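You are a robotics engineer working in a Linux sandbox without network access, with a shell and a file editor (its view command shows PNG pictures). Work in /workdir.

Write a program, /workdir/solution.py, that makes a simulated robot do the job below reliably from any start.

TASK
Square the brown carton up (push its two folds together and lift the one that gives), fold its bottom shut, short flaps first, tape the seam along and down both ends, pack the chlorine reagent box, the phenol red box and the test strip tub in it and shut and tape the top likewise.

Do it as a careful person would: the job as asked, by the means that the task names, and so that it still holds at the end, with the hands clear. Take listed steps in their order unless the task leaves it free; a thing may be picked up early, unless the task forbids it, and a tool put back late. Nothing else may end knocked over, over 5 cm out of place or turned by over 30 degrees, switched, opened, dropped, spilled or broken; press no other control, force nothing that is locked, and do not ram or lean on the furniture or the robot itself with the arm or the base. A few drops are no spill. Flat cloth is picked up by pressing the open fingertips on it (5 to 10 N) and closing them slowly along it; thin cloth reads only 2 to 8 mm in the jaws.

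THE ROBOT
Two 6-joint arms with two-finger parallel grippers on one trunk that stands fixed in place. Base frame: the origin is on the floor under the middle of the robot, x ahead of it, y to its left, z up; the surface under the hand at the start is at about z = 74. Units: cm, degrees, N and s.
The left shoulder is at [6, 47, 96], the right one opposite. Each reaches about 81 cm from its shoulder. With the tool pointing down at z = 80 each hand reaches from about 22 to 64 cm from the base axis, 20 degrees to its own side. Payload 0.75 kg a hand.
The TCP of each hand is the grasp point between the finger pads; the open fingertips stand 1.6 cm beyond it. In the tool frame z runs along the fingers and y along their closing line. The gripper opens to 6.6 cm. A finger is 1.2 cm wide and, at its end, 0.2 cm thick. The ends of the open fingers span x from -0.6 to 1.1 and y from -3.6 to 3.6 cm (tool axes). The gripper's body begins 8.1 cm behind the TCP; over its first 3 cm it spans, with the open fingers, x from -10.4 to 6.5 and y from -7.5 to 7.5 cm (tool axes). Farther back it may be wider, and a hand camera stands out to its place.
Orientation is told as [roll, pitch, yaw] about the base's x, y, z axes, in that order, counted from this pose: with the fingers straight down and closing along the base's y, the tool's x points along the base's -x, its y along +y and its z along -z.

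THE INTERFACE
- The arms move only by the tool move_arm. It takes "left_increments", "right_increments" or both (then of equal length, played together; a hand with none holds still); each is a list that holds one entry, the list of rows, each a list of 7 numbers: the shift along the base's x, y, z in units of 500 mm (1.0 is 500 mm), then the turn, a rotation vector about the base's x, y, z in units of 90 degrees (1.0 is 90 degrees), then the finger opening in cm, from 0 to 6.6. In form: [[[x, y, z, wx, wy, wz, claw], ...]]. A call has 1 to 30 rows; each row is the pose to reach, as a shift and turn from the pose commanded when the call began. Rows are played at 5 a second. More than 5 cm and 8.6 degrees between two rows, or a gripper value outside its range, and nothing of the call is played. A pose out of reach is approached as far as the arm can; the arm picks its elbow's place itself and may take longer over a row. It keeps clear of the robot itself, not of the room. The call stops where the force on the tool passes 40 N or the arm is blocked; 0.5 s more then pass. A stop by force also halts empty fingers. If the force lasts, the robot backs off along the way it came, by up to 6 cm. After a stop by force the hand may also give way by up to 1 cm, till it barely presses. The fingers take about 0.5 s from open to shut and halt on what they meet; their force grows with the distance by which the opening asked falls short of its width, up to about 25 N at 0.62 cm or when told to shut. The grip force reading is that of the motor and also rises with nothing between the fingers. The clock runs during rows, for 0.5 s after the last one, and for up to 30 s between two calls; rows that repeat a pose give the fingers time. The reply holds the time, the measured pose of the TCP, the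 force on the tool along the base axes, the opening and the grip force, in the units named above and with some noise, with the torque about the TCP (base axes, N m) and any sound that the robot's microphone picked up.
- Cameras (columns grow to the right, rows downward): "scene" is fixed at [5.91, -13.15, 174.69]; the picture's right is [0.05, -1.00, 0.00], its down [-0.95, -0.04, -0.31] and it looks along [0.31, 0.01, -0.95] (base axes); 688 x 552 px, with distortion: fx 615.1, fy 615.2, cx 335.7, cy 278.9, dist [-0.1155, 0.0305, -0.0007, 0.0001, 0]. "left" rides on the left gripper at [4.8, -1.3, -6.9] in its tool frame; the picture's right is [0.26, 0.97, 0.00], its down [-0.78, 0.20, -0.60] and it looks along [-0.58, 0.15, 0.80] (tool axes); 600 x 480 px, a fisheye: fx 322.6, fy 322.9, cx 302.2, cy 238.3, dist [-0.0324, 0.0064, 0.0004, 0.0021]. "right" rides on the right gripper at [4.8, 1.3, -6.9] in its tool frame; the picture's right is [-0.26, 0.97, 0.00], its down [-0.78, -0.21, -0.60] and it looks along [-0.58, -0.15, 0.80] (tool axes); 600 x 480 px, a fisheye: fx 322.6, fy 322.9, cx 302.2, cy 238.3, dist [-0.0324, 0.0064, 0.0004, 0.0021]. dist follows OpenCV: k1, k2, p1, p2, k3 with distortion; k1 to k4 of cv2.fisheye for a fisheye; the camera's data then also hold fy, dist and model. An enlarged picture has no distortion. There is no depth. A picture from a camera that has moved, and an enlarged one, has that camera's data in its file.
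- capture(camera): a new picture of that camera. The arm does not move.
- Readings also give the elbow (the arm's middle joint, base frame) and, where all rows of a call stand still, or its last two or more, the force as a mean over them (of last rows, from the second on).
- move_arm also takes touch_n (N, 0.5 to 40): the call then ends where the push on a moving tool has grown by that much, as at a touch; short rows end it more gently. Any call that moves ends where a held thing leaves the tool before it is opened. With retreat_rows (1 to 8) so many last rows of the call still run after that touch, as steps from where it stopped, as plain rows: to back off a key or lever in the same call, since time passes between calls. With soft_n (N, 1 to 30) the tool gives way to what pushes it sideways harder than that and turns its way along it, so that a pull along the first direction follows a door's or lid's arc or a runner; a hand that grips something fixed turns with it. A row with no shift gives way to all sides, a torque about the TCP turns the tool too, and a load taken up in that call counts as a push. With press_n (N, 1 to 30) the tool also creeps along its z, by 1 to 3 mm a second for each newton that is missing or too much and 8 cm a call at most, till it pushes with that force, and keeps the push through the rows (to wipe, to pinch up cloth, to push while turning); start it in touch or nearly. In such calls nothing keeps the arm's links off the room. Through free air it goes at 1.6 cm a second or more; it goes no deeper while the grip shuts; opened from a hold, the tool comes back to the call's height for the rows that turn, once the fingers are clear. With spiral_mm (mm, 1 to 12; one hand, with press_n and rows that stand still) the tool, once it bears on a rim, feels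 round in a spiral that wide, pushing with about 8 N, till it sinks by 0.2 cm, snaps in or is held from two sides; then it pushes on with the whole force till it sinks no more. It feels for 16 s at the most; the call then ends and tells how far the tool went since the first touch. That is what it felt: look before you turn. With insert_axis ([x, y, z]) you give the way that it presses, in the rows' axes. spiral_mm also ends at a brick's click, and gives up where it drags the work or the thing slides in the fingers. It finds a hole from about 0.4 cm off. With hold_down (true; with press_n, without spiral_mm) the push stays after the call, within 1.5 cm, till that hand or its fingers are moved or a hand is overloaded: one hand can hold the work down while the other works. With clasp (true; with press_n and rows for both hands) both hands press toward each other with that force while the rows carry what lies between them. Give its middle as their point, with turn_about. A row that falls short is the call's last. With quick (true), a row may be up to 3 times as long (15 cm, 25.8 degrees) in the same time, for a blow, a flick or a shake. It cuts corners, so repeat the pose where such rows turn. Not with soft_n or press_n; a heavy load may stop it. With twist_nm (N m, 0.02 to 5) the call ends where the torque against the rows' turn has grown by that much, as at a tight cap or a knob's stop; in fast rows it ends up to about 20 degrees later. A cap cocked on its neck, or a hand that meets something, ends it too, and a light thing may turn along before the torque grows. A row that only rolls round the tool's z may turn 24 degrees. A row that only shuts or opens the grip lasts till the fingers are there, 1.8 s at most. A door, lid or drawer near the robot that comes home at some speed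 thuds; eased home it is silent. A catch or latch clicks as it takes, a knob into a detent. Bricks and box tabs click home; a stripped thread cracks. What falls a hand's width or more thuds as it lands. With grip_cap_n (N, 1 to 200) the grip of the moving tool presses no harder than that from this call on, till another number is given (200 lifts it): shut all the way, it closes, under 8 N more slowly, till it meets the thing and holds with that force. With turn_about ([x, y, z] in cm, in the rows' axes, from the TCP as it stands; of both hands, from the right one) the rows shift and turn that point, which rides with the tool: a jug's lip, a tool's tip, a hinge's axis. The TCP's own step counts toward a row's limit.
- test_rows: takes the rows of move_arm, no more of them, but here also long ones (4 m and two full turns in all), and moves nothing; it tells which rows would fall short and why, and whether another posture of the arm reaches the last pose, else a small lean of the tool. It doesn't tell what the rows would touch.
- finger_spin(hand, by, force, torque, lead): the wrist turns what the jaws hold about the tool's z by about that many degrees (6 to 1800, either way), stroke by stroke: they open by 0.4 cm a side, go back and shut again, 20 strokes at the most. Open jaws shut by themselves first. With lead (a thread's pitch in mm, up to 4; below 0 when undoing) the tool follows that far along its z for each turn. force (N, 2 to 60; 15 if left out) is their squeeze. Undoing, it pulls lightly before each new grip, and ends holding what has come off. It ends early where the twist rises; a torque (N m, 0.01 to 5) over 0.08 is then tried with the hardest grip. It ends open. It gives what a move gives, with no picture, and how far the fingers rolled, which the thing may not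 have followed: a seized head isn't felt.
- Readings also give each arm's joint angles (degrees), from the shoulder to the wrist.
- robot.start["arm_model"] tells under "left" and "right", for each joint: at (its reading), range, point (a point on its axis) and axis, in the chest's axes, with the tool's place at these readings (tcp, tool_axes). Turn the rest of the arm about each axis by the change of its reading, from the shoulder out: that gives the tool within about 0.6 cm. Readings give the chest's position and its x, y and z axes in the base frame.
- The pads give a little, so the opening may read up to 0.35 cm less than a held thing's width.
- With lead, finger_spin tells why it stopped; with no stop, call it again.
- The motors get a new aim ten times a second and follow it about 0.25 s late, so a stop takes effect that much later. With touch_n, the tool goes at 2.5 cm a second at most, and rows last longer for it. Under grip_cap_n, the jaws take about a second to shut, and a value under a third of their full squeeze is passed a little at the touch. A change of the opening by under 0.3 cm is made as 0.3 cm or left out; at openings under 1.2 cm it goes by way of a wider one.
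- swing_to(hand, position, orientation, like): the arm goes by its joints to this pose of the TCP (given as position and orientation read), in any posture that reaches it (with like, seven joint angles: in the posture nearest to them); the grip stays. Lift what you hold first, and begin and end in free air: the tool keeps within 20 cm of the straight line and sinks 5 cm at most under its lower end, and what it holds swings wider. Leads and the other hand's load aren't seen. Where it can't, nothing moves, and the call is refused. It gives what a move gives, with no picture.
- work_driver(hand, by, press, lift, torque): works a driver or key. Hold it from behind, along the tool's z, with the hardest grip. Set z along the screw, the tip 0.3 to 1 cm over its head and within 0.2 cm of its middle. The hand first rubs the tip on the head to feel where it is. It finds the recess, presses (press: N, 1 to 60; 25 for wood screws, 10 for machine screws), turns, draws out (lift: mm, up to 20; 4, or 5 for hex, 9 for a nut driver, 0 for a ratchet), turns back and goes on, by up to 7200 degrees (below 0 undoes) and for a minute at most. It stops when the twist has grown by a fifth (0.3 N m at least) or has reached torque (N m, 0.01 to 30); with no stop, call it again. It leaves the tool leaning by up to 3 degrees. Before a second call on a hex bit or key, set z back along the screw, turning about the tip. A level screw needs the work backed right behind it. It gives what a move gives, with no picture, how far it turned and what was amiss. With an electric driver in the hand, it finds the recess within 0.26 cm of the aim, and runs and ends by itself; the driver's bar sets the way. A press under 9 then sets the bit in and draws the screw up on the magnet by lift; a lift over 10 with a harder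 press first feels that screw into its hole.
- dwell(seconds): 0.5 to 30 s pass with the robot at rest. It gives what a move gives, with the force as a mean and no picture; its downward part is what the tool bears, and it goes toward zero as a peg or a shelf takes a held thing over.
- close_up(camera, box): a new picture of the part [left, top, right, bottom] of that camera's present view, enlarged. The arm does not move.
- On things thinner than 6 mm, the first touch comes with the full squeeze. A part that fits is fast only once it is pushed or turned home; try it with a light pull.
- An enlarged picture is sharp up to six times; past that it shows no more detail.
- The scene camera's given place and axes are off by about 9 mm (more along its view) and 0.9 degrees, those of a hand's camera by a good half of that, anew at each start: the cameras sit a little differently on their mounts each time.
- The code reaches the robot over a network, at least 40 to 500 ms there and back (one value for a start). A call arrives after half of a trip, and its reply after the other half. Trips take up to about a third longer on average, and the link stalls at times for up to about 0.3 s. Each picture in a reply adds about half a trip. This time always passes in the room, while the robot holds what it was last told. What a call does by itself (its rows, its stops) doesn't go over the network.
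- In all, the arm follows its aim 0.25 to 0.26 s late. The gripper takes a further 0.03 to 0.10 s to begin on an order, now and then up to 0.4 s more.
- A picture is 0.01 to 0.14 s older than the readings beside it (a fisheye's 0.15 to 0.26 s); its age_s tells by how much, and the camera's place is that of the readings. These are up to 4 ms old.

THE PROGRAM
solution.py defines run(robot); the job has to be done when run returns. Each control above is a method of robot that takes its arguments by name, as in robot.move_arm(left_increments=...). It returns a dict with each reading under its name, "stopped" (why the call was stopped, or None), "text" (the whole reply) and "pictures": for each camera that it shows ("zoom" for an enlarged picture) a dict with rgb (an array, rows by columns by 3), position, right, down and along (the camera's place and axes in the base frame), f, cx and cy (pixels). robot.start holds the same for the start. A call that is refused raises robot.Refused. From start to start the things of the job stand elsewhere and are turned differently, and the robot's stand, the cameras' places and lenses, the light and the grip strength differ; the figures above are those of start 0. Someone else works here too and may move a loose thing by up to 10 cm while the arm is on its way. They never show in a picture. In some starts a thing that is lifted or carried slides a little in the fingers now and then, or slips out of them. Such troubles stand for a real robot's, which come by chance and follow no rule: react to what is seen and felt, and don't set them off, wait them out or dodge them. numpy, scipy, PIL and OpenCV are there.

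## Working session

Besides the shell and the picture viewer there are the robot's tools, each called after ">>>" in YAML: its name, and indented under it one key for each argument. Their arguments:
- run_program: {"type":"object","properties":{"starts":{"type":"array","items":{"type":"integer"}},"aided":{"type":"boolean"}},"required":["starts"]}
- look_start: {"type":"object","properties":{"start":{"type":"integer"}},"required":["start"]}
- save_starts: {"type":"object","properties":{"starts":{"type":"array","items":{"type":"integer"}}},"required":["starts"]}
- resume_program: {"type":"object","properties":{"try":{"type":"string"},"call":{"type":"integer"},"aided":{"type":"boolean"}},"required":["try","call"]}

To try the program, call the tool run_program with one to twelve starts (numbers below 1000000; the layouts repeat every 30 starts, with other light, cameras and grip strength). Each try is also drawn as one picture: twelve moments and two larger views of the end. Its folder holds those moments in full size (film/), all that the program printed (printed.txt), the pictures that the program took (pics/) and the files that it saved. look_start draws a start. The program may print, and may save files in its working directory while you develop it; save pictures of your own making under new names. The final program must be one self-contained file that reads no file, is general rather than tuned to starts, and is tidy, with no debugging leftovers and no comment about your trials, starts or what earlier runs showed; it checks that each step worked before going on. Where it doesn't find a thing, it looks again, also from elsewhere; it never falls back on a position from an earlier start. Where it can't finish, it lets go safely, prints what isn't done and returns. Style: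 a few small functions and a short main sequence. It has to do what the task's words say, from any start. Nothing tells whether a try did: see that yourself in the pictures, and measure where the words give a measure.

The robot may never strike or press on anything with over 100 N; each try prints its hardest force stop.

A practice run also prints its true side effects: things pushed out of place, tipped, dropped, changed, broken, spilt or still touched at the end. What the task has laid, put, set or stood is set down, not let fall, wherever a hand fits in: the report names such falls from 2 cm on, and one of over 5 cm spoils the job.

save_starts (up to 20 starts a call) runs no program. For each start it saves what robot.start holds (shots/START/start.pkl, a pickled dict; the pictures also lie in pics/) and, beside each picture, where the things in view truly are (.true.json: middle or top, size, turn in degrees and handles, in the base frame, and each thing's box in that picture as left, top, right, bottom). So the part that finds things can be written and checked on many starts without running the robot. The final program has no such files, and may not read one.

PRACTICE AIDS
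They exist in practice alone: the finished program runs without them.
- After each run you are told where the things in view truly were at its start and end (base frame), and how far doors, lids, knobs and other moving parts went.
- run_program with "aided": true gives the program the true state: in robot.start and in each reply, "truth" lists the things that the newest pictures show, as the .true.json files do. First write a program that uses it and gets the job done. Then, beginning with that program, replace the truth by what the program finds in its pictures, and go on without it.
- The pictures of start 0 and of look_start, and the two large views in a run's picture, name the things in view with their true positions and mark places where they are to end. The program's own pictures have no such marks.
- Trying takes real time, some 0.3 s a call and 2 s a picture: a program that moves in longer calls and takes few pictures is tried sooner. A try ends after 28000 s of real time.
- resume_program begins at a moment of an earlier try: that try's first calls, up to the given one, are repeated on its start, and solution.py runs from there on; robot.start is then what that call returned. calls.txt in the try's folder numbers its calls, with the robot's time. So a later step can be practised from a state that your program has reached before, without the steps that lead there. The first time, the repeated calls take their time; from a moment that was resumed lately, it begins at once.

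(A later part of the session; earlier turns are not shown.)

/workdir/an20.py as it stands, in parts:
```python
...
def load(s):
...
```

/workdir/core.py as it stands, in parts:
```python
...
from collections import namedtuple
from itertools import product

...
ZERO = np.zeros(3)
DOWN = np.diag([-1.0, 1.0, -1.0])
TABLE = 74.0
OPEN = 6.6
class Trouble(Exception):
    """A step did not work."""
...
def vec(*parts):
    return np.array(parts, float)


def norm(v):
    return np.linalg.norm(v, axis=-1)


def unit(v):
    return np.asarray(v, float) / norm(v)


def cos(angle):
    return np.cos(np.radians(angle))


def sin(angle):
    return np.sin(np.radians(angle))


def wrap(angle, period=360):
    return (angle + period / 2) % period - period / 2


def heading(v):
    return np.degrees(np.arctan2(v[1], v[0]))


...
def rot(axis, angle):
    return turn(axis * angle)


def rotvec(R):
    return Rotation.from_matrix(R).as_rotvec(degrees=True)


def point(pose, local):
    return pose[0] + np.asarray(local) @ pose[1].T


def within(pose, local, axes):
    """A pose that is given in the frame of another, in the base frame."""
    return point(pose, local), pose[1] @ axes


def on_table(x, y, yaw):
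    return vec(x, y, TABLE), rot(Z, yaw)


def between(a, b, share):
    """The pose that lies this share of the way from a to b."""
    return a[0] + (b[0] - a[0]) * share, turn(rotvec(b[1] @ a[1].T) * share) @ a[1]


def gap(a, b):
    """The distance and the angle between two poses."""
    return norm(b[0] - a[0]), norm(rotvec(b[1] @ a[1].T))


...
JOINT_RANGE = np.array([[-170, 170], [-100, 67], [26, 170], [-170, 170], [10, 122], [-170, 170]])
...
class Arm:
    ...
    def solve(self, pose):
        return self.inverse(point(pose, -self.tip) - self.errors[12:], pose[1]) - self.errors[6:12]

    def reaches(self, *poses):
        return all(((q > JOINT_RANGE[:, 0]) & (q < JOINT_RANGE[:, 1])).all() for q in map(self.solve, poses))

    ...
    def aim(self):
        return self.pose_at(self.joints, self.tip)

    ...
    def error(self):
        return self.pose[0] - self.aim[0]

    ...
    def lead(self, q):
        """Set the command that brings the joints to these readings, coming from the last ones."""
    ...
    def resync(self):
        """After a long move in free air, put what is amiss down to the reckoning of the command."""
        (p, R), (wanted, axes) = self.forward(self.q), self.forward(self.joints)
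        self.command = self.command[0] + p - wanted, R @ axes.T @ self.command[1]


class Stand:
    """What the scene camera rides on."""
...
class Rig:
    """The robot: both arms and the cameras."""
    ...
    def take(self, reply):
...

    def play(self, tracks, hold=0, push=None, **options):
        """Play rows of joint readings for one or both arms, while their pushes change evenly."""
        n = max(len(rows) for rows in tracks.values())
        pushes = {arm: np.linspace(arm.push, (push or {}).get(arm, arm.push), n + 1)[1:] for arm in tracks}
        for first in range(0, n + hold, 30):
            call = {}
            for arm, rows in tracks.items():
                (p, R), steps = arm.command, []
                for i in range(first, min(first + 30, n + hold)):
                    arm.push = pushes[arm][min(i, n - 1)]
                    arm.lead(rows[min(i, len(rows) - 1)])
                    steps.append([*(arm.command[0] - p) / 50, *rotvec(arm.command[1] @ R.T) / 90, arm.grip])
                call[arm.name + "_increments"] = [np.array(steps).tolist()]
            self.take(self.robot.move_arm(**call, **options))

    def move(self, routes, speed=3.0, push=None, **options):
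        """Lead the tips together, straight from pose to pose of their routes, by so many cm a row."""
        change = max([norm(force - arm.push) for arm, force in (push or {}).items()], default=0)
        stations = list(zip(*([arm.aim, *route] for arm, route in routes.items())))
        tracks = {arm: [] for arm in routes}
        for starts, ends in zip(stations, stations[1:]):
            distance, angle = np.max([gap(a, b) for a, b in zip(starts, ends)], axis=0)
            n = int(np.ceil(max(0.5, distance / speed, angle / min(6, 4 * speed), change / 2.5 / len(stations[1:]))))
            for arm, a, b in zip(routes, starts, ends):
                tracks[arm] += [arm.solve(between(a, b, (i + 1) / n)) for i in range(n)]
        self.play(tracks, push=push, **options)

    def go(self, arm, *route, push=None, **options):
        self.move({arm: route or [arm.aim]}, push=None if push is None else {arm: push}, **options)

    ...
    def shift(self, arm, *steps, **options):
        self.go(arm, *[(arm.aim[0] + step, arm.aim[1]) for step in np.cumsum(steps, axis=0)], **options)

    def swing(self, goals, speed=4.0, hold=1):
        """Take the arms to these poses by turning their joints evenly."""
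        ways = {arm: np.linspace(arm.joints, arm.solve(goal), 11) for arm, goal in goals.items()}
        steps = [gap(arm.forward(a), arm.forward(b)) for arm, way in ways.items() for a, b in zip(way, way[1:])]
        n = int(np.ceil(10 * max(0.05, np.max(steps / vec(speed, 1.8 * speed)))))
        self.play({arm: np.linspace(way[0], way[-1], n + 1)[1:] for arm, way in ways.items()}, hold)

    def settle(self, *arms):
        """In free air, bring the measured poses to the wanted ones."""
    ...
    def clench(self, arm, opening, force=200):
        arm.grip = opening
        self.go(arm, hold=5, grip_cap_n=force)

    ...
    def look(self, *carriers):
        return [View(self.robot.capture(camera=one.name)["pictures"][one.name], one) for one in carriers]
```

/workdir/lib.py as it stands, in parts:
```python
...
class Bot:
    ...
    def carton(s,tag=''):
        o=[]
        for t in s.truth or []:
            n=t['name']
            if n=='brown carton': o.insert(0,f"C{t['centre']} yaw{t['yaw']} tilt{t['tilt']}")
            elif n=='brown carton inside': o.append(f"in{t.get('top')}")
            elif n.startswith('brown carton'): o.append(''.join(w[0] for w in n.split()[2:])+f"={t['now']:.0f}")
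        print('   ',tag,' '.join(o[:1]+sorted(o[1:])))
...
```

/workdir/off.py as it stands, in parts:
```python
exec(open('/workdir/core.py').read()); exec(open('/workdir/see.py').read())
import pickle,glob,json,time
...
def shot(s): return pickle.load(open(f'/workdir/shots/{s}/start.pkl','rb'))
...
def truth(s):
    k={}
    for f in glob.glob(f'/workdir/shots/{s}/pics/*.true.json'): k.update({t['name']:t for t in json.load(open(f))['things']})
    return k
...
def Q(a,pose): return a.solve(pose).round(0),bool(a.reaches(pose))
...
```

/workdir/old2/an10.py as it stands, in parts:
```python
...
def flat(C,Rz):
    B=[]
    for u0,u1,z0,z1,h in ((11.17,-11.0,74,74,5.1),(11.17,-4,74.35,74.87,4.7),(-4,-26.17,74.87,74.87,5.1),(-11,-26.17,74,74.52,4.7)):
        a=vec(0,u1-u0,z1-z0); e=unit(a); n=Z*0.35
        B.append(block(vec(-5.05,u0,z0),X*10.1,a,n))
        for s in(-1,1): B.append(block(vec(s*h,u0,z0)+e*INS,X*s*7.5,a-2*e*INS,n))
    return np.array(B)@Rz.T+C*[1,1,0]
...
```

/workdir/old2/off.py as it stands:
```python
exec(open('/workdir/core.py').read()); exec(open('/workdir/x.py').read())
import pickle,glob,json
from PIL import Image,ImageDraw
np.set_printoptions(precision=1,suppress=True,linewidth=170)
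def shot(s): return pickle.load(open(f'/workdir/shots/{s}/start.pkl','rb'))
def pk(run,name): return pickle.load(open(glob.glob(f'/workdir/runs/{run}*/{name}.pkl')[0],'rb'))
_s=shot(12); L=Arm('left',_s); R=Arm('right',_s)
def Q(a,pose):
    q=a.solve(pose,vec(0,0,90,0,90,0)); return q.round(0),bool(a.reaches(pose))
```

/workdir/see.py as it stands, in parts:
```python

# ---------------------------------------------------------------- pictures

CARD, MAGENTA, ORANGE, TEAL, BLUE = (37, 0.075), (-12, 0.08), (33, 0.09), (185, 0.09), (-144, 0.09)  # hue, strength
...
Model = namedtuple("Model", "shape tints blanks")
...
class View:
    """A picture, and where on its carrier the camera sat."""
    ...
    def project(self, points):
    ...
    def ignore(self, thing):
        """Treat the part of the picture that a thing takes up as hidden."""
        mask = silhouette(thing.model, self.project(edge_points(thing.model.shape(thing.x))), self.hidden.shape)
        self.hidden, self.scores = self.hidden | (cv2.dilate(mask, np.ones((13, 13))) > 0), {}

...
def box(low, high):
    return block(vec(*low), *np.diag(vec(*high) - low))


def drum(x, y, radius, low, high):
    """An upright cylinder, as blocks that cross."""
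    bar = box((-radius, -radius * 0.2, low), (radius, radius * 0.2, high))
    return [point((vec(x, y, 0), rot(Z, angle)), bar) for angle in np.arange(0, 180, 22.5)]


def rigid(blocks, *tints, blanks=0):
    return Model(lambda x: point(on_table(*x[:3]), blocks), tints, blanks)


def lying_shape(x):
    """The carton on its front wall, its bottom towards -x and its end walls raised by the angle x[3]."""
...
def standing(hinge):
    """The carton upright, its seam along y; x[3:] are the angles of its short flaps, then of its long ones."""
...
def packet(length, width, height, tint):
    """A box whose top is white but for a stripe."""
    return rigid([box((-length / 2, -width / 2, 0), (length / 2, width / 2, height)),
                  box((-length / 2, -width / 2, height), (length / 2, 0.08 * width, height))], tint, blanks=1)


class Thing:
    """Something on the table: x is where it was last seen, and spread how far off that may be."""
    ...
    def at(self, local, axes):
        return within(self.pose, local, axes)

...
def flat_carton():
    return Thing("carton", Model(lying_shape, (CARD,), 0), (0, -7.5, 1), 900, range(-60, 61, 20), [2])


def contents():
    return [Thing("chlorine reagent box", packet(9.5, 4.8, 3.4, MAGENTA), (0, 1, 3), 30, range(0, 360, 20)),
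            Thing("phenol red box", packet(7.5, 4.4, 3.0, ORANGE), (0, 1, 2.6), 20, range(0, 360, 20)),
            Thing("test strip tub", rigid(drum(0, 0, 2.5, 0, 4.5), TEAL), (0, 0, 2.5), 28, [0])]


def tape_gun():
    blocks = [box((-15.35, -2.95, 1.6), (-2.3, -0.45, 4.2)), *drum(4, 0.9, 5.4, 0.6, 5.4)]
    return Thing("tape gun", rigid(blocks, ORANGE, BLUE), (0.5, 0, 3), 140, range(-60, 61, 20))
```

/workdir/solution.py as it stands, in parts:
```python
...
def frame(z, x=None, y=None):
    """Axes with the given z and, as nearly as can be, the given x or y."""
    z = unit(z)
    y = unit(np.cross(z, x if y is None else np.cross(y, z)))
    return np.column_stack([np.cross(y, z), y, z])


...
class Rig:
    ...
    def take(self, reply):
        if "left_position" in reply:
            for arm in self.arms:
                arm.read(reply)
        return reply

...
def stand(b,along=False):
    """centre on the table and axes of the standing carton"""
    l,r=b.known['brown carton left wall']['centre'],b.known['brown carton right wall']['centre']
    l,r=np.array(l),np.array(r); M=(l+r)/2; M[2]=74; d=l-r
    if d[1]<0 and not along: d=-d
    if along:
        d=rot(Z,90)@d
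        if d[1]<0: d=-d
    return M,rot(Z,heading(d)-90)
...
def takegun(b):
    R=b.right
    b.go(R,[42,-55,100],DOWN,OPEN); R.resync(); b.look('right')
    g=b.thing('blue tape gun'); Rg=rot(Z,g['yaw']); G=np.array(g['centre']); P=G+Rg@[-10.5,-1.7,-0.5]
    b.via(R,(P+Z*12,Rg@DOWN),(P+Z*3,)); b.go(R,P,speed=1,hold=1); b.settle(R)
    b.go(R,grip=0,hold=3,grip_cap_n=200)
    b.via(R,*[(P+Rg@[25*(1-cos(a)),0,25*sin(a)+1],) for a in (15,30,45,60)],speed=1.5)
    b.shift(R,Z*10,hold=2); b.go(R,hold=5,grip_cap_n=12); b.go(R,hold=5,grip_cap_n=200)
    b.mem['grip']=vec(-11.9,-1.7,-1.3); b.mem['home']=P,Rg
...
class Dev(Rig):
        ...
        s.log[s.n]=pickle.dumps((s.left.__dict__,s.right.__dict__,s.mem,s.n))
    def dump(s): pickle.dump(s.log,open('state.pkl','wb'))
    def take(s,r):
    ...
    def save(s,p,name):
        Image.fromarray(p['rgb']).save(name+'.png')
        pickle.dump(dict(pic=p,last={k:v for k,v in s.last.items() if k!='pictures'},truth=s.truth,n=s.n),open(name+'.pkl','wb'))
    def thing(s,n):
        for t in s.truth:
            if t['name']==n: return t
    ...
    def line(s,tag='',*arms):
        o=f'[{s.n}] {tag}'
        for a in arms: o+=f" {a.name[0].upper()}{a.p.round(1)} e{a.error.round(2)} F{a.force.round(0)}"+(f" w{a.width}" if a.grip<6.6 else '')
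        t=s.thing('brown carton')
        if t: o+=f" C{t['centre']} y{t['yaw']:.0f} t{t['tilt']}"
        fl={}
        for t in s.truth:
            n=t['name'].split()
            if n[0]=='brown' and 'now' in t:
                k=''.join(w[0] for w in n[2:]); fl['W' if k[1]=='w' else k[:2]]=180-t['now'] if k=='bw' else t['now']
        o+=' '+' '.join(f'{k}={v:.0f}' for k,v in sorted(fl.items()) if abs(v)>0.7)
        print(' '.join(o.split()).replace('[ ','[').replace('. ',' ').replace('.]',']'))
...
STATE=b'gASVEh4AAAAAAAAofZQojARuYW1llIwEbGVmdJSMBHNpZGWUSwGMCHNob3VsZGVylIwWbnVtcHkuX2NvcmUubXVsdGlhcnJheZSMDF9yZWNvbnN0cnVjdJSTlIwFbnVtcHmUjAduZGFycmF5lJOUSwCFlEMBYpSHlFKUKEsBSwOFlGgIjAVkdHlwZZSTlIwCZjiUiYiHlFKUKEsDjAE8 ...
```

```bash
cd /workdir && cat > job.py <<'E'


# ---------------------------------------------------------------- common moves

WORK = vec(40, -2, 84)
SHUT_TIP, LOWER_TIP = vec(0.2, 0, 1.6), vec(0.2, -3.4, 1.6)
BODY = box((-10.4, -7.5, -14), (6.5, 7.5, -8.1))  # of the gripper, in the tool's frame


def raised(pose, height):
    return pose[0] + Z * height, pose[1]


def leaning(arm, angle):
    """The fingers down, closing along y and leaning towards the other arm."""
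    return rot(X, -arm.side * angle) @ DOWN


def fits(arm, pose):
    """Whether the TCP can take this pose with the gripper clear of the table and of the robot's base."""
    x, _, z = point(pose, BODY).T
    return arm.reaches(pose) and z.min() > TABLE + 2 and ((x > 19.5) | (z > 85)).all()


def aimed(arm, target, axes, distance):
    """The pose from which a hand's camera sees a target clear of the fingers."""
    sight = axes @ unit([-0.25, 0.08 * arm.side, 1])
    return target - sight * distance - axes @ vec(4.8, -1.3 * arm.side, -6.9), axes


def set_hand(arm, opening, tip=ZERO):
    arm.grip, arm.tip = opening, tip


def rise(rig, *arms, height=101):
    """Take the hands straight up, as far as they reach."""
    routes = {}
    for arm in arms:
        poses = [raised(arm.aim, lift) for lift in np.arange(0, height - arm.aim[0][2], 1)]
        routes[arm] = [arm.aim, *filter(arm.reaches, poses)][-1:]
    rig.move(routes, push=dict.fromkeys(arms, ZERO))


def withdraw(rig, *arms):
    """Take empty hands up and to the places from where they watch the work."""
    rise(rig, *arms)
    for arm in arms:
        set_hand(arm, OPEN)
    rig.swing({arm: aimed(arm, WORK, leaning(arm, 48), 46) for arm in arms}, hold=2)
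    for arm in arms:
        arm.resync()


def watch(rig, thing):
    withdraw(rig, *rig.arms)
    thing.find(rig.look(rig.stand, *rig.arms))


def hover(rig, thing, goals, height):
    """Bring the tips over their goals, make sure that the thing is still there, and lower them nearly."""
    rig.swing({arm: raised(goal, height) for arm, goal in goals.items()}, hold=2)
    if thing.find(rig.look(rig.stand, *rig.arms)) > 1.2:
        raise Trouble(f"the {thing.name} was moved")
    rig.move({arm: [raised(goal, 1.5)] for arm, goal in goals.items()}, hold=1)
    rig.settle(*goals)


def search(rig, arm, thing, places, known=()):
    """Look for a thing with the scene camera and a hand's, from one place after another."""
    for slant, place in product((25, 50, 5), places):
        pose = aimed(arm, vec(*place, TABLE), leaning(arm, slant), 38)
        if arm.reaches(pose):
            rig.swing({arm: pose}, hold=2)
            views = rig.look(rig.stand, arm)
            for view, other in product(views, known):
                view.ignore(other)
            with suppress(Trouble):
                return thing.find(views)
    raise Trouble(f"the {thing.name} is nowhere to be seen")


# ---------------------------------------------------------------- getting ready

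ARM_ERRORS = vec(*[0.35] * 6, 0.6, 0.6, 0.6, 2, 2, 2, 0.5, 0.5, 0.5)
SLOTS = [(27, 16), (54, 17), (27, 25), (54, 26)]  # places that no work on the carton comes near
ITEM_AREA = [(42, 16), (34, 24), (50, 4), (50, 28), (34, 2)]


def park(rig, *arms):
    for arm in arms:
        set_hand(arm, OPEN)
    rig.swing({arm: (vec(30, 52 * arm.side, 104), leaning(arm, 20)) for arm in arms}, hold=2)


def calibrate(rig, carton):
    """Learn where the cameras and the joints' zeros truly are from pictures of the flat carton."""
    park(rig, *rig.arms)
    views = rig.look(rig.stand)
    carton.find(views)
    middle = point(carton.pose, carton.middle)
    for arm in rig.arms:
        for forward, inward, roll in [(0, 15, -90), (0, 15, 90), (0, 50, 60), (0, 50, -60), (40, 50, -90),
                                      (40, 50, 0), (40, 50, 100), (40, 15, 70), (40, 15, -70), (15, 30, 0)]:
            axes = rot(Y, -forward) @ leaning(arm, inward) @ rot(Z, roll)
            poses = [aimed(arm, middle, axes, distance) for distance in (32, 38, 46, 56)]
            for pose in [pose for pose in poses if pose[0][2] > 86 and fits(arm, pose)][:1]:
                rig.swing({arm: pose}, hold=2)
                views += rig.look(arm)
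        park(rig, arm)
    if carton.find(rig.look(rig.stand)) > 0.5:
        raise Trouble("the carton was moved")

    def shape(x):
        rig.stand.errors, rig.left.errors, rig.right.errors = np.split(x[3:], [6, 21])
        return lying_shape([*x[:3], 2])

    x, support = fit(views, Model(shape, (CARD,), 0), np.r_[carton.x[:3], np.zeros(36)],
                     np.r_[3, 3, 5, [0.7] * 6, ARM_ERRORS, ARM_ERRORS], (40, 30, 20, 12, 8, 5, 3, 3))
    shape(x if support > 0.7 else 0 * x)
    if support <= 0.7:
        raise Trouble("the pictures of the carton do not agree")
    carton.x = vec(*x[:3], 2)


def pick(rig, item, plan):
    """Take hold of an item with the left hand, by the grip that plan() gives, and pass the plan on."""
    arm = rig.left
    for _ in range(4):
        grip = item.at(*plan()[0])
        rig.swing({arm: within(grip, -Z * 12, np.eye(3))}, hold=2)
        if item.find(rig.look(arm)) < 1.5:
            break
    hold, *rest = plan()
    rig.go(arm, within(item.at(*hold), -Z * 4.5, np.eye(3)), hold=1)
    rig.settle(arm)
    rig.go(arm, item.at(*hold), speed=1.5, hold=1)
    rig.clench(arm, 0, 10)
    if abs(arm.width - item.width) > 0.8:
        raise Trouble(f"the hand missed the {item.name}")
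    return hold, *rest


def put(rig, item, hold, place):
    """Lower the item in the left hand onto its place and let go."""
    arm, pose = rig.left, within(place, *hold)
    rig.go(arm, raised(pose, 2), hold=1)
    rig.settle(arm)
    if abs(arm.width - item.width) > 0.8:
        raise Trouble(f"the {item.name} slipped out")
    rig.go(arm, pose, speed=1, hold=1)
    rig.clench(arm, min(OPEN, item.width + 1.6))
    item.x = vec(*place[0][:2], heading(place[1][:, 0]))


def way_to_slot(arm, item, others):
    """The most upright grip that takes an item to a free slot, and its pose there."""
    free = [slot for slot in SLOTS if all(other.clears(slot, item) for other in others)]
    outward = unit((item.pose[0] - arm.shoulder) * (1, 1, 0))
    if item.round:
        item.x[2] = heading(outward)
    for tilt, flip, slot, yaw in product(range(0, 56, 5), (0, 180), free, (0, 180)):
        axes = item.pose[1].T @ rot(np.cross(outward, Z), tilt) @ item.pose[1] @ rot(Z, flip) @ DOWN
        hold = vec(0, 0, item.height - 0.6), axes
        place = on_table(*slot, heading(slot - arm.shoulder[:2]) if item.round else yaw)
        ends = [raised(pose, lift) for pose in (item.at(*hold), within(place, *hold)) for lift in (0, 7)]
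        if all(fits(arm, pose) for pose in ends) and abs(arm.solve(ends[2])[5]) < 120:
            return hold, place
    raise Trouble(f"there is no way to move the {item.name} aside")


def clear_table(rig, carton, items):
    """Set the items aside, each in a slot and lengthwise to the robot's front."""
    arm = rig.left
    for item in items:
        search(rig, arm, item, ITEM_AREA, [carton])
    waiting = sorted(items, key=lambda item: min(norm(item.x[:2] - slot) for slot in SLOTS))
    for item in [item for item in waiting if not item.stowed()]:
        hold, place = pick(rig, item, lambda: way_to_slot(arm, item, [one for one in items if one is not item]))
        rig.shift(arm, Z * 6)
        rig.swing({arm: raised(within(place, *hold), 6)}, speed=3)
        put(rig, item, hold, place)
        rig.shift(arm, Z * 7)
        set_hand(arm, OPEN)
        rig.go(arm, within(within(place, *hold), -Z * 12, np.eye(3)), hold=2)
        if item.find(rig.look(arm)) > 2:
            raise Trouble(f"the {item.name} is not in its slot")


def drag(rig, carton):
    """Slide the flat carton to where both hands can work on it."""
    goal, arm, spot = on_table(43.5, -1, 0), rig.right, vec(0, -12, 0.8)
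    for _ in range(4):
        watch(rig, carton)
        distance, angle = gap(carton.pose, goal)
        if distance < 1.3 and angle < 4:
            return
        set_hand(arm, OPEN, SHUT_TIP)
        hover(rig, carton, {arm: carton.at(spot, DOWN)}, 10)
        rig.bear(arm, -Z * 10, 3)
        spot[2] = arm.aim[0][2] - TABLE
        squared = on_table(43.5, min(carton.x[1], -1), 0)
        rig.go(arm, within(squared, spot, DOWN), within(goal, spot, DOWN), speed=1.2, hold=2)
        rig.go(arm, push=ZERO)
    raise Trouble("the carton does not slide into place")


# ---------------------------------------------------------------- squaring up

def on_arc(carton, angle, radius, along=0.0):
    """A point of the path that the right fold takes as the carton opens, in the carton's frame."""
    return vec(along, -11 - radius * cos(angle), 0.35 + radius * sin(angle))


def loosen(rig, carton):
    """Pin the lower layer and lift the right fold, so that the carton no longer lies dead flat."""
    left, right = rig.arms
    for arm in rig.arms:
        set_hand(arm, OPEN, LOWER_TIP)
    hover(rig, carton, {left: carton.at((-13.8, -2, 0), rot(Y, -42) @ rot(Z, -90) @ DOWN),
                        right: carton.at((-8.5, -28, 0), leaning(right, 42))}, 10)
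    across, along, _ = carton.pose[1].T
    for arm in rig.arms:
        rig.bear(arm, -Z * 3, 3)
    rig.shift(left, Z * 0.65, push=ZERO, hold=1)
    rig.settle(left)
    rig.shift(left, across * 2.2, speed=0.5, hold=1)
    rig.bear(left, -Z * 6, 2)
    rig.shift(right, along * 4, speed=0.7, push=ZERO, hold=1)
    start, axes = right.aim
    arc = [(start + (along * (1 - cos(angle)) + Z * sin(angle)) * 15, axes) for angle in (0, 8, 16, 24)]
    rig.go(right, *arc, speed=1, hold=10)
    rig.go(right, *arc[::-1], (start - along * 4.5 + Z * 0.3, axes), speed=1.5)
    rig.shift(left, Z * 1.2 - across * 0.6, Z * 6 - across, push=ZERO)


def stop_left_fold(rig, carton, right_goal):
    """Set the left fingertips on the table against the left fold, while the right hand gets ready."""
    left = rig.left
    set_hand(left, 0, SHUT_TIP)
    hover(rig, carton, {left: carton.at((0, 12.7, 0), leaning(left, 45)), rig.right: right_goal}, 8)
    rig.bear(left, -Z * 3, 3)
    rig.shift(left, carton.pose[1] @ (0, -1.7, 0), speed=1, hold=1)


def push_folds(rig, carton):
    """Push the two folds together and lead the right one, which gives, upward."""
    arm, axes = rig.right, leaning(rig.right, 38)
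    set_hand(arm, 0, SHUT_TIP)
    stop_left_fold(rig, carton, carton.at((0, -28, 0), axes))
    rig.go(arm, carton.at((0, -27.5, 1.2), axes), carton.at(on_arc(carton, 4, 14.6), axes), speed=0.7)
    rig.go(arm, *[carton.at(on_arc(carton, angle, 14.3), axes) for angle in range(8, 101, 10)], speed=1, hold=10)
    rig.go(arm, *[carton.at(on_arc(carton, angle, 15.5), axes) for angle in (90, 75, 60)], speed=1.5)
    rig.shift(arm, carton.pose[1] @ (0, -6, 3))


def overbend(rig, carton, farthest):
    """Take the upper right corner between the fingers and lead it past square, for it springs back."""
    arm = rig.right

    def corner(angle, radius):
        return carton.at(on_arc(carton, angle, radius), leaning(arm, 90 - max(42, angle / 2 + 5)))

    set_hand(arm, 2.2)
    first = min(carton.x[3], 88)
    stop_left_fold(rig, carton, within(corner(first, 15.3), -Z * 4, np.eye(3)))
    rig.go(arm, *[corner(angle, 15.3) for angle in np.linspace(first, 88, 6)], corner(88, 14.8), speed=1)
    rig.shift(rig.left, carton.pose[1] @ (0, 2, 3), carton.pose[1] @ (0, 12, 14), push=ZERO)
    rig.go(arm, *[corner(angle, 15) for angle in np.linspace(95, farthest, 6)], speed=1, hold=10)
    rig.go(arm, *[corner(angle, 15.6) for angle in np.linspace(farthest, 85, 6)], speed=1.5)
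    rig.shift(arm, -arm.aim[1][:, 2] * 5)


def square(rig, carton):
    farthest = 125
    for _ in range(8):
        watch(rig, carton)
        if carton.x[3] > 87:
            return
        if carton.x[3] > 30:
            overbend(rig, carton, farthest)
            farthest, carton.x[3] = min(farthest + 6, 135), 90
            continue
        if carton.x[3] < 6:
            loosen(rig, carton)
            watch(rig, carton)
        push_folds(rig, carton)
        carton.x[3] = 50
    raise Trouble("the carton does not stay square")


def work(rig, carton, items, gun):
    return [("find the carton", calibrate, carton),
            ("set the items aside", clear_table, carton, items),
            ("slide the carton into place", drag, carton),
            ("square the carton up", square, carton)]
E
python3 - <<'E'
s=open('/workdir/see.py').read()
a=s.index('def contents():'); b=s.index('def tape_gun')
s=s[:a]+'''class Item(Thing):
    """Something to pack. Without a length it is round."""

    def __init__(self, name, tint, width, height, length=None):
        self.round, self.width, self.height, self.length = not length, width, height, length or width
        if self.round:
            super().__init__(name, rigid(drum(0, 0, width / 2, 0, height), tint), (0, 0, height / 2), 28, [0])
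        else:
            model = packet(length, width, height, tint)
            super().__init__(name, model, (0, 1, height), 0.6 * length * width, range(0, 360, 20))

    def clears(self, place, other):
        """Whether there is room beside it for another item and the open fingers, lengthwise at that place."""
        outline = point(self.pose, box((-self.length / 2, -self.width / 2, 0), (self.length / 2, self.width / 2, 0)))
        room = vec(other.length / 2 + 1, 4.6)
        return ((outline[:, :2].min(0) > place + room) | (outline[:, :2].max(0) < place - room)).any()

    def stowed(self):
        return min(norm(self.x[:2] - slot) for slot in SLOTS) < 2 and (self.round or abs(wrap(self.x[2], 180)) < 15)


def contents():
    return [Item("chlorine reagent box", MAGENTA, 4.8, 3.4, 9.5), Item("phenol red box", ORANGE, 4.4, 3.0, 7.5),
            Item("test strip tub", TEAL, 5.0, 4.5)]


'''+s[b:]
open('/workdir/see.py','w').write(s)
s=open('/workdir/core.py').read()
s=s.replace("from itertools import product","from contextlib import suppress\nfrom itertools import product")
open('/workdir/core.py','w').write(s)
E
cat > main.py <<'E'


def recover(rig):
    """Let go and get clear."""
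    for arm in rig.arms:
        with suppress(Trouble):
            rig.clench(arm, OPEN)
            rig.shift(arm, -arm.aim[1][:, 2] * 2.5, push=ZERO)
    with suppress(Trouble):
        withdraw(rig, *rig.arms)


def attempt(rig, step, *things):
    """Do a step, and begin it anew where it fails."""
    for remaining in (3, 2, 1, 0):
        try:
            return step(rig, *things)
        except Trouble:
            recover(rig)
            if not remaining:
                raise


def run(robot):
    rig = Rig(robot)
    steps = work(rig, flat_carton(), contents(), tape_gun())
    for i, (_, step, *things) in enumerate(steps):
        try:
            attempt(rig, step, *things)
        except (Trouble, robot.Refused) as trouble:
            print(f"Stopped, because {trouble}. Not done:", "; ".join(name for name, *_ in steps[i:]))
            return
E
cat > dbg.py <<'E'

# ---- dev harness
import pickle, base64, time, traceback, sys
from PIL import Image
np.set_printoptions(precision=2,suppress=True,linewidth=200)
class D: known={}; fresh=set(); base=0; calls=0; log={}; last=None; t=0; finds=0; heard=[]; shots=0
def say(*a): print(f'[{D.base+D.calls}]',' '.join(' '.join(str(x) for x in a).split()).replace('[ ','[').replace('. ',' ').replace('.]',']').replace(' ]',']'))
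class Spy:
    def __init__(s,r): s.r=r; s.start=r.start; s.Refused=r.Refused; s.see(r.start)
    def see(s,r):
        if 'truth' in r: D.known.update({t['name']:t for t in r['truth']}); D.fresh={t['name'] for t in r['truth']}
        if 'left_position' in r: D.last={k:v for k,v in r.items() if k!='pictures'}
        h=[l[7:] for l in r.get('text','').split('\n') if l.startswith('heard')]; D.heard+=h
        if r.get('stopped'): say('STOP',r['stopped'][:130])
        elif ' short' in r.get('text',''): say('TEXT',[l[:200] for l in r['text'].split('\n') if 'short' in l])
    def __getattr__(s,n):
        def f(**k):
            r=getattr(s.r,n)(**k); D.calls+=1; s.see(r); return r
        return f
def flaps():
    fl={}
    for n,t in D.known.items():
        n=n.split()
        if n[0]=='brown' and 'now' in t:
            k=''.join(w[0] for w in n[2:]); fl['W' if k[1]=='w' else k[:2]]=180-t['now'] if k=='bw' else t['now']
    return ' '.join(f'{k}={v:.0f}' for k,v in sorted(fl.items()) if abs(v)>0.7)
def true_x(th):
    t=D.known.get({'carton':'brown carton','tape gun':'blue tape gun'}.get(th.name,th.name))
    if not t: return None
    if th.name!='carton': return vec(*t['centre'][:2],t['yaw'])
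    if len(th.x)==4: return vec(*t['centre'][:2],t['yaw']+90)
    l,r=(D.known.get(f'brown carton {s} wall') for s in ('left','right'))
    if l and r:
        l,r=vec(*l['centre']),vec(*r['centre']); return vec(*(l+r)[:2]/2,th.x[2]+wrap(heading(l-r)-90-th.x[2],180))
def line(tag='',*arms):
    o=tag
    for a in arms: o+=f" {a.name[0].upper()}{a.pose[0].round(1)} e{a.error.round(1)} F{np.round(D.last[a.name+'_force'])}"+(f" w{a.width}" if a.grip<6.6 else '')
    t=D.known.get('brown carton'); h=D.heard[:]; D.heard.clear()
    say(o,f"C{t['centre']} y{t['yaw']:.0f} t{t['tilt']}" if t else '',flaps(),h or '')
def keep(name,views,**k):
    pickle.dump(dict(views=[(dict(v.lens,rgb=cv2.imencode('.jpg',v.lens['rgb'],[1,95])[1]),v.carrier.name,v.q,v.carrier.errors) for v in views],known=D.known,**k),open(name+'.pkl','wb'))
_fit=fit
def fit(*a,**k):
    x,D.support=_fit(*a,**k)
    if len(x)>30: say('calib',D.support.round(2),len(a[0]),'scene',x[3:9],'L',x[9:24].round(1),'R',x[24:].round(1)); keep('calib',a[0])
    return x,D.support
_find=Thing.find
def find(th,views,*a,**k):
    x0=th.x.copy(); n=f'f{D.base+D.calls:04d}'; keep(n,views,name=th.name,x=x0); D.support=0
    try: r=_find(th,views,*a,**k)
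    except Trouble: say('NOT FOUND',th.name,round(float(D.support),2),true_x(th)); raise
    t=true_x(th); d='?' if t is None else np.r_[th.x[:2]-t[:2],0 if 'tub' in th.name else wrap(th.x[2]-t[2])].round(1)
    say('find',th.name[:6],''.join(v.carrier.name[0] for v in views),th.x.round(1),'err',d,f's{D.support:.2f} moved {r:.1f}',flaps() if th.name=='carton' else ''); return r
Thing.find=find
_recover=recover
def recover(rig):
    e=sys.exc_info()[1]; say('TROUBLE',e,[f.name for f in traceback.extract_tb(e.__traceback__)][1:4] if e else ''); line('',*rig.arms)
    if globals().get('STRICT'): raise SystemExit
    _recover(rig)
_play=Rig.play
def play(rig,tracks,*a,**k):
    for arm,rows in tracks.items():
        for q in rows:
            if (q<JOINT_RANGE[:,0]-3).any() or (q>JOINT_RANGE[:,1]+3).any(): say('RANGE',arm.name,q.round(0),[f.name for f in traceback.extract_stack()][-5:-1]); break
    return _play(rig,tracks,*a,**k)
Rig.play=play
def snap(rig,c,name=None,at=None,half=90):
    v=rig.look(c)[0]; p=v.lens
    if at is not None:
        u,w=v.project(vec(*at)); H,W=p['rgb'].shape[:2]; hv=half*H/W; u=np.clip(u,half,W-half); w=np.clip(w,hv,H-hv)
        p=rig.robot.close_up(camera=c.name,box=[int(u-half),int(w-hv),int(u+half),int(w+hv)])['pictures']['zoom']
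    if name is None: name=f'a{D.shots:02d}'; D.shots+=1
    Image.fromarray(p['rgb']).save(name+'.png'); keep(name,[v]); return v
def mark(rig,things,tag):
    st=([{k:v for k,v in o.__dict__.items() if k not in('model','robot','stand','left','right','arms')} for o in (rig.left,rig.right,rig.stand,rig,*things)],D.known,D.base+D.calls,D.last)
    D.log[tag]=pickle.dumps(st); pickle.dump(D.log,open('state.pkl','wb'))
def run(robot):
    st=pickle.loads(base64.b64decode(STATE)) if 'STATE' in globals() else None
    if st and 'left_position' not in robot.start: robot.start=dict(st[3],**robot.start)
    robot=Spy(robot); rig=Rig(robot); carton,items,gun=flat_carton(),contents(),tape_gun(); things=[carton,*items,gun]
    if st:
        for o,d in zip((rig.left,rig.right,rig.stand,rig,*things),st[0]): o.__dict__.update(d)
        D.known,D.base=st[1],st[2]
        if len(carton.x)>4: carton.model=standing(carton.hinge)
    D.rig,D.things=rig,things
    steps=work(rig,carton,items,gun)
    try:
        for i,(name,step,*args) in enumerate(steps):
            if i<FIRST: continue
            mark(rig,things,i); say(f'== {i} {name} t={D.last["clock"]:.0f}')
            if i>LAST: break
            attempt(rig,step,*args)
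        else: mark(rig,things,len(steps)); say(f'== end t={D.last["clock"]:.0f}')
        if 'extra' in globals(): extra(rig,carton,items,gun)
    except Trouble as e: say('GAVE UP',e)
    except SystemExit: pass
E
cat > mk.py <<'E'
#!/usr/bin/env python3
"""mk.py [-r TRY STEP] [-l LAST] [-s] [extra.py]"""
import sys,pickle,base64,glob,subprocess
a=sys.argv[1:]; tail='FIRST,LAST=0,99\n'; first=0; last=99; st=''; ex=''; dry=[]
while a:
    k=a.pop(0)
    if k=='-r':
        d=glob.glob(f'/workdir/runs/{a.pop(0)}*')[0]; tag=a.pop(0); tag=int(tag) if tag.isdigit() else tag; b=pickle.load(open(d+'/state.pkl','rb'))[tag]
        first=tag if isinstance(tag,int) else 99; st+='STATE=%r\n'%base64.b64encode(b); print('resume',d.split('/')[-1],'call',pickle.loads(b)[2]); dry=[d.split('start')[-1]]
    elif k=='-l': last=int(a.pop(0))
    elif k=='-s': st+='STRICT=1\n'
    else: ex+=open(k).read()
src=''.join(open('/workdir/'+f).read() for f in ('core.py','see.py','job.py','main.py','dbg.py'))+ex+f'FIRST,LAST={first},{last}\n'+st
open('/workdir/solution.py','w').write(src)
r=subprocess.run(['python3','/workdir/dry.py']+dry,capture_output=True,text=True); print(r.stdout[-1500:],r.stderr[-1200:])
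E
cat > dry.py <<'E'
"""Runs solution.py against a mock that only follows the commands."""
import sys,pickle,glob,os,io,json,contextlib,numpy as np,runpy
os.makedirs('/tmp/dry',exist_ok=True); os.chdir('/tmp/dry')
for s in (sys.argv[1:] or ['12']):
    g=runpy.run_path('/workdir/solution.py'); g=g['run'].__globals__; vec=g['vec']
    st=pickle.load(open(f'/workdir/shots/{int(s)%30}/start.pkl','rb')); known=json.load(open('/workdir/v/layouts.json'))[str(int(s)%30)]
    class Mock:
        Refused=ZeroDivisionError
        def __init__(s): s.start=dict(st,truth=[])
        def __getattr__(s,n):
            def f(**k):
                for v in (k.get('left_increments'),k.get('right_increments')):
                    if v:
                        a=np.vstack([np.zeros(7),v[0]]); r=g['Rotation'].from_rotvec(a[:,3:6]*90,degrees=True)
                        assert np.linalg.norm(np.diff(a[:,:3],axis=0),axis=1).max()*50<5 and np.degrees((r[1:]*r[:-1].inv()).magnitude()).max()<8.6,'row too long'
                return dict(s.start,stopped=None,text='',pictures=dict(st['pictures'],zoom=st['pictures']['scene']))
            return f
    rd=g['Arm'].read
    def read(s,r):
        if not hasattr(s,'joints'): return rd(s,r)
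        s.q=s.joints; s.width=s.grip or getattr(g['D'],'width',0)
    g['Arm'].read=read
    def find(th,views,*a,**k):
        if not th.x[:2].any(): th.x[:3]=known[th.name]
        if hasattr(th,'width'): g['D'].width=th.width
        if th.name=='carton' and len(th.x)==4 and g['D'].calls>getattr(g['D'],'bore',1e9): th.x[:3]=43.5,-1,0
        return 0
    g['Thing'].find=find
    def bear(rig,arm,force,most,**k): rig.go(arm,push=force); g['D'].bore=g['D'].calls
    g['Rig'].bear=bear
    g['Rig'].look=lambda s,*c:[]
    g['fit']=lambda v,m,x,*a,**k:(np.array(x,float),1)
    g['keep']=lambda *a,**k:0; g['snap']=lambda *a,**k:0; g['STRICT']=1
    if os.path.exists('/workdir/dry_extra.py'): exec(open('/workdir/dry_extra.py').read())
    o=io.StringIO()
    try:
        with contextlib.redirect_stdout(o): g['run'](Mock())
    finally:
        L=o.getvalue().split('\n'); bad=[l for l in L if any(w in l for w in ('RANGE','TROUBLE','GAVE','CLEAR'))]
        print(s,'dry',[l for l in L if '==' in l][-1:],*bad[:5],sep='\n ' if bad else ' ')
E
python3 - <<'E'
exec(open('/workdir/off.py').read())
out={}
for s in range(30):
    k=truth(s); st=shot(s); v=View(st['pictures']['scene'],Stand()); d={}
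    for th in [flat_carton(),tape_gun(),*contents()]:
        t=k.get({'carton':'brown carton','tape gun':'blue tape gun'}.get(th.name,th.name))
        if t: d[th.name]=[*t['centre'][:2],t['yaw']+90*(th.name=='carton')]
        else:
            try: th.find([v]); d[th.name]=th.x[:3].round(1).tolist(); 
            except Trouble: d[th.name]={'carton':[38,-15,0],'tape gun':[42,-55,10]}.get(th.name,[40,30,0]); print(s,th.name,'missing')
    out[s]=d
json.dump(out,open('/workdir/v/layouts.json','w'))
E
python3 mk.py && python3 dry.py $(seq 0 29) 2>&1 | tail -70
```

```text
21 tape gun missing
27 tape gun missing
12 dry ['[98] == end t=0']
 
0 dry ['[25] == 1 set the items aside t=0']
Traceback (most recent call last):
  File "/workdir/dry.py", line 37, in <module>
    with contextlib.redirect_stdout(o): g['run'](Mock())
                                        ~~~~~~~~^^^^^^^^
  File "/workdir/solution.py", line 1032, in run
    attempt(rig,step,*args)
    ~~~~~~~^^^^^^^^^^^^^^^^
  File "/workdir/solution.py", line 925, in attempt
    return step(rig, *things)
  File "/workdir/solution.py", line 792, in clear_table
    rig.shift(arm, Z * 6)
    ~~~~~~~~~^^^^^^^^^^^^
  File "/workdir/solution.py", line 270, in shift
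    self.go(arm, *[(arm.aim[0] + step, arm.aim[1]) for step in np.cumsum(steps, axis=0)], **options)
    ~~~~~~~^^^^^^^^^^^^^^^^^^^^^^^^^^^^^^^^^^^^^^^^^^^^^^^^^^^^^^^^^^^^^^^^^^^^^^^^^^^^^^^^^^^^^^^^^
  File "/workdir/solution.py", line 263, in go
    self.move({arm: route or [arm.aim]}, push=None if push is None else {arm: push}, **options)
    ~~~~~~~~~^^^^^^^^^^^^^^^^^^^^^^^^^^^^^^^^^^^^^^^^^^^^^^^^^^^^^^^^^^^^^^^^^^^^^^^^^^^^^^^^^^
  File "/workdir/solution.py", line 260, in move
    self.play(tracks, push=push, **options)
    ~~~~~~~~~^^^^^^^^^^^^^^^^^^^^^^^^^^^^^^
  File "/workdir/solution.py", line 1005, in play
    return _play(rig,tracks,*a,**k)
  File "/workdir/solution.py", line 248, in play
    self.take(self.robot.move_arm(**call, **options))
              ~~~~~~~~~~~~~~~~~~~^^^^^^^^^^^^^^^^^^^
  File "/workdir/solution.py", line 958, in f
    r=getattr(s.r,n)(**k); D.calls+=1; s.see(r); return r
  File "/workdir/dry.py", line 15, in f
    assert np.linalg.norm(np.diff(a[:,:3],axis=0),axis=1).max()*50<5 and np.degrees((r[1:]*r[:-1].inv()).magnitude()).max()<8.6,'row too long'
           ^^^^^^^^^^^^^^^^^^^^^^^^^^^^^^^^^^^^^^^^^^^^^^^^^^^^^^^^^^^^^^^^^^^^^^^^^^^^^^^^^^^^^^^^^^^^^^^^^^^^^^^^^^^^^^^^^^^^
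AssertionError: row too long
```

```bash
cd /workdir && python3 - <<'E'
s=open('core.py').read()
a=s.index('    def play(self'); b=s.index('    def move(self')
s=s[:a]+'''    def play(self, tracks, hold=0, push=None, **options):
        """Play rows of joint readings for one or both arms, while their pushes change evenly."""
        n = max(len(rows) for rows in tracks.values())
        pushes = {arm: np.linspace(arm.push, (push or {}).get(arm, arm.push), n + 1)[1:] for arm in tracks}
        commands = [[arm.command for arm in tracks]]
        for i in range(n):
            for arm, rows in tracks.items():
                arm.push = pushes[arm][i]
                arm.lead(rows[i])
            legs = list(zip(commands[-1], [arm.command for arm in tracks]))
            parts = int(np.max([gap(*leg) for leg in legs] / vec(4.7, 8.2))) + 1
            commands += [[between(*leg, (k + 1) / parts) for leg in legs] for k in range(parts)]
        commands += commands[-1:] * hold
        for first in range(0, len(commands) - 1, 30):
            call = {}
            for arm, ((p, R), *poses) in zip(tracks, zip(*commands[first:first + 31])):
                rows = [[*(to - p) / 50, *rotvec(axes @ R.T) / 90, arm.grip] for to, axes in poses]
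                call[arm.name + "_increments"] = [np.array(rows).tolist()]
            self.take(self.robot.move_arm(**call, **options))

'''+s[b:]
open('core.py','w').write(s)
E
python3 mk.py && python3 dry.py $(seq 0 29) 2>&1 | tail -70
```

```text
12 dry ['[98] == end t=0']
 
0 dry ['[107] == end t=0']
1 dry ['[104] == end t=0']
2
 dry
 ['[25] == 1 set the items aside t=0']
 [39] TROUBLE there is no way to move the chlorine reagent box aside ['clear_table', 'pick', '<lambda>']
3 dry ['[109] == end t=0']
4 dry ['[106] == end t=0']
5
 dry
 ['[105] == end t=0']
 [36] RANGE left [47 61 22 -0 97 -122] ['attempt', 'clear_table', 'pick', 'swing']
6
 dry
 ['[23] == 1 set the items aside t=0']
 [48] TROUBLE there is no way to move the phenol red box aside ['clear_table', 'pick', '<lambda>']
7 dry ['[104] == end t=0']
8
 dry
 ['[23] == 1 set the items aside t=0']
 [26] TROUBLE there is no way to move the chlorine reagent box aside ['clear_table', 'pick', '<lambda>']
9 dry ['[110] == end t=0']
10
 dry
 ['[107] == end t=0']
 [28] RANGE left [36 63 16 0 101 -0] ['attempt', 'clear_table', 'pick', 'swing']
11 dry ['[110] == end t=0']
12 dry ['[98] == end t=0']
13 dry ['[105] == end t=0']
14 dry ['[109] == end t=0']
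15
 dry
 ['[24] == 1 set the items aside t=0']
 [38] TROUBLE there is no way to move the chlorine reagent box aside ['clear_table', 'pick', '<lambda>']
16
 dry
 ['[26] == 1 set the items aside t=0']
 [52] TROUBLE there is no way to move the test strip tub aside ['clear_table', 'pick', '<lambda>']
17
 dry
 ['[23] == 1 set the items aside t=0']
 [49] TROUBLE there is no way to move the test strip tub aside ['clear_table', 'pick', '<lambda>']
18 dry ['[104] == end t=0']
19 dry ['[106] == end t=0']
20 dry ['[109] == end t=0']
21 dry ['[104] == end t=0']
22 dry ['[107] == end t=0']
23 dry ['[108] == end t=0']
24 dry ['[108] == end t=0']
25 dry ['[110] == end t=0']
26 dry ['[108] == end t=0']
27
 dry
 ['[22] == 1 set the items aside t=0']
 [47] TROUBLE there is no way to move the test strip tub aside ['clear_table', 'pick', '<lambda>']
28
 dry
 ['[26] == 1 set the items aside t=0']
 [29] TROUBLE there is no way to move the chlorine reagent box aside ['clear_table', 'pick', '<lambda>']
29 dry ['[108] == end t=0']
```

```bash
cd /workdir && python3 - <<'E'
import json,numpy as np
d=json.load(open('v/layouts.json'))
for s,k in d.items(): print(s,*[f"{n[:3]}{np.round(v).astype(int).tolist()}" for n,v in k.items()])
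exec(open('/workdir/off.py').read())
for s in (0,2,6,8,15,16,17,27,28):
    print(s,[(t['centre'],t['yaw'],t['size']) for n,t in truth(s).items() if 'leaf' in n])
for p in [(27,16),(54,17),(27,25),(54,26)]:
    for z in (76.5,84): print(p,z,Q(L,(vec(*p,z),DOWN)))
E
```

```text
0 car[35, -13, -17] tap[46, -60, 9] chl[32, 13, -15] phe[40, 22, 71] tes[41, 8, -40]
1 car[39, -17, 0] tap[40, -59, 10] chl[30, 10, 127] phe[43, 10, -88] tes[54, -2, 62]
2 car[36, -13, 28] tap[51, -53, -7] chl[28, 9, 30] phe[38, 22, -41] tes[56, 21, 122]
3 car[38, -7, 24] tap[53, -43, -10] chl[35, 29, 155] phe[53, 25, -70] tes[46, 15, -118]
4 car[37, -17, -18] tap[45, -62, 32] chl[28, 8, -2] phe[42, 11, 72] tes[50, 17, -89]
5 car[37, -23, 12] tap[46, -62, 16] chl[47, 4, 170] phe[52, 18, 120] tes[31, 1, -172]
6 car[42, -17, -14] tap[50, -67, 24] chl[32, 11, 66] phe[26, 0, -24] tes[60, 5, -128]
7 car[39, -17, 0] tap[40, -57, 10] chl[30, 10, 29] phe[36, 21, 39] tes[54, 0, 81]
8 car[35, -14, 12] tap[43, -55, 15] chl[28, 14, 59] phe[38, 22, 89] tes[40, 11, -101]
9 car[46, -11, 0] tap[48, -54, 12] chl[48, 14, 57] phe[48, 29, 45] tes[60, 20, -20]
10 car[37, -17, 16] tap[41, -59, 32] chl[41, 5, -152] phe[47, 22, 42] tes[54, 12, -175]
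11 car[46, -11, -9] tap[50, -50, -4] chl[51, 30, -168] phe[29, 19, 36] tes[40, 11, -99]
12 car[36, -4, 12] tap[41, -50, 2] chl[43, 20, -34] phe[32, 27, 141] tes[56, 16, -112]
13 car[40, -20, -19] tap[44, -62, -30] chl[36, 10, 173] phe[34, 27, 100] tes[58, 5, 112]
14 car[43, -8, -18] tap[40, -55, 9] chl[32, 13, -179] phe[40, 26, -44] tes[58, 12, -83]
15 car[37, -6, -19] tap[49, -48, 21] chl[28, 12, 30] phe[33, 28, -90] tes[53, 14, 9]
16 car[37, -7, 13] tap[42, -51, -4] chl[32, 14, -41] phe[43, 23, -164] tes[60, 2, -67]
17 car[38, -29, 9] tap[46, -66, 4] chl[36, -7, 54] phe[46, 17, 179] tes[54, -8, -118]
18 car[36, -17, 27] tap[52, -60, 12] chl[30, 6, 131] phe[46, 6, -92] tes[40, 24, 51]
19 car[31, -15, -15] tap[40, -63, 2] chl[48, 2, -136] phe[39, 22, -87] tes[31, 8, -159]
20 car[37, -9, -21] tap[50, -45, -8] chl[47, 18, -117] phe[38, 25, 51] tes[35, 36, -43]
21 car[39, -17, 0] tap[42, -55, 10] chl[30, 11, -9] phe[49, 20, 35] tes[41, 16, 60]
22 car[35, -16, -3] tap[42, -60, -10] chl[36, 10, 50] phe[35, 22, -176] tes[56, 3, -149]
23 car[42, -15, -11] tap[37, -65, 14] chl[55, 5, -55] phe[30, 16, 103] tes[40, 8, 2]
24 car[38, -12, 3] tap[41, -60, 0] chl[38, 17, 138] phe[58, 14, 79] tes[55, 3, 53]
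25 car[44, -11, 9] tap[59, -58, 26] chl[30, 6, 69] phe[43, 17, 9] tes[54, 20, 125]
26 car[44, -23, 3] tap[42, -66, 38] chl[45, 1, 126] phe[56, 20, 48] tes[61, 11, 131]
27 car[41, -24, 2] tap[42, -55, 10] chl[37, 7, 51] phe[45, 16, -52] tes[61, -3, -162]
28 car[34, -11, 34] tap[48, -48, -11] chl[28, 17, -123] phe[39, 34, 96] tes[50, 11, -36]
29 car[38, -10, 19] tap[31, -56, 32] chl[32, 23, -151] phe[52, 14, 150] tes[42, 11, -90]
0 [([71.8, -23.0, 87.3], -91.0, [42.0, 19.3, 26.5])]
2 [([75.2, -13.1, 87.3], -90.0, [42.0, 19.3, 26.5])]
6 [([75.5, -33.7, 87.3], -89.0, [42.0, 19.3, 26.5])]
8 [([68.9, -17.1, 87.3], -90.0, [42.0, 19.3, 26.5])]
15 [([72.1, -12.2, 87.3], -90.0, [42.0, 19.3, 26.5])]
16 [([75.6, -20.8, 87.3], -91.0, [42.0, 19.3, 26.5])]
17 []
27 []
28 []
(27, 16) 76.5 (array([ 56.,  27., 115.,   0.,  38.,  56.]), True)
(27, 16) 84 (array([ 56.,  17., 113.,   0.,  51.,  56.]), True)
(54, 17) 76.5 (array([32., 58., 53., -0., 69., 32.]), True)
(54, 17) 84 (array([32., 52., 50., -0., 78., 32.]), True)
(27, 25) 76.5 (array([ 46.,  19., 131.,  -0.,  30.,  46.]), True)
(27, 25) 84 (array([ 46.,   6., 129.,  -0.,  45.,  46.]), True)
(54, 26) 76.5 (array([24., 48., 72., -0., 60., 24.]), True)
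(54, 26) 84 (array([24., 41., 69., -0., 69., 24.]), True)
```

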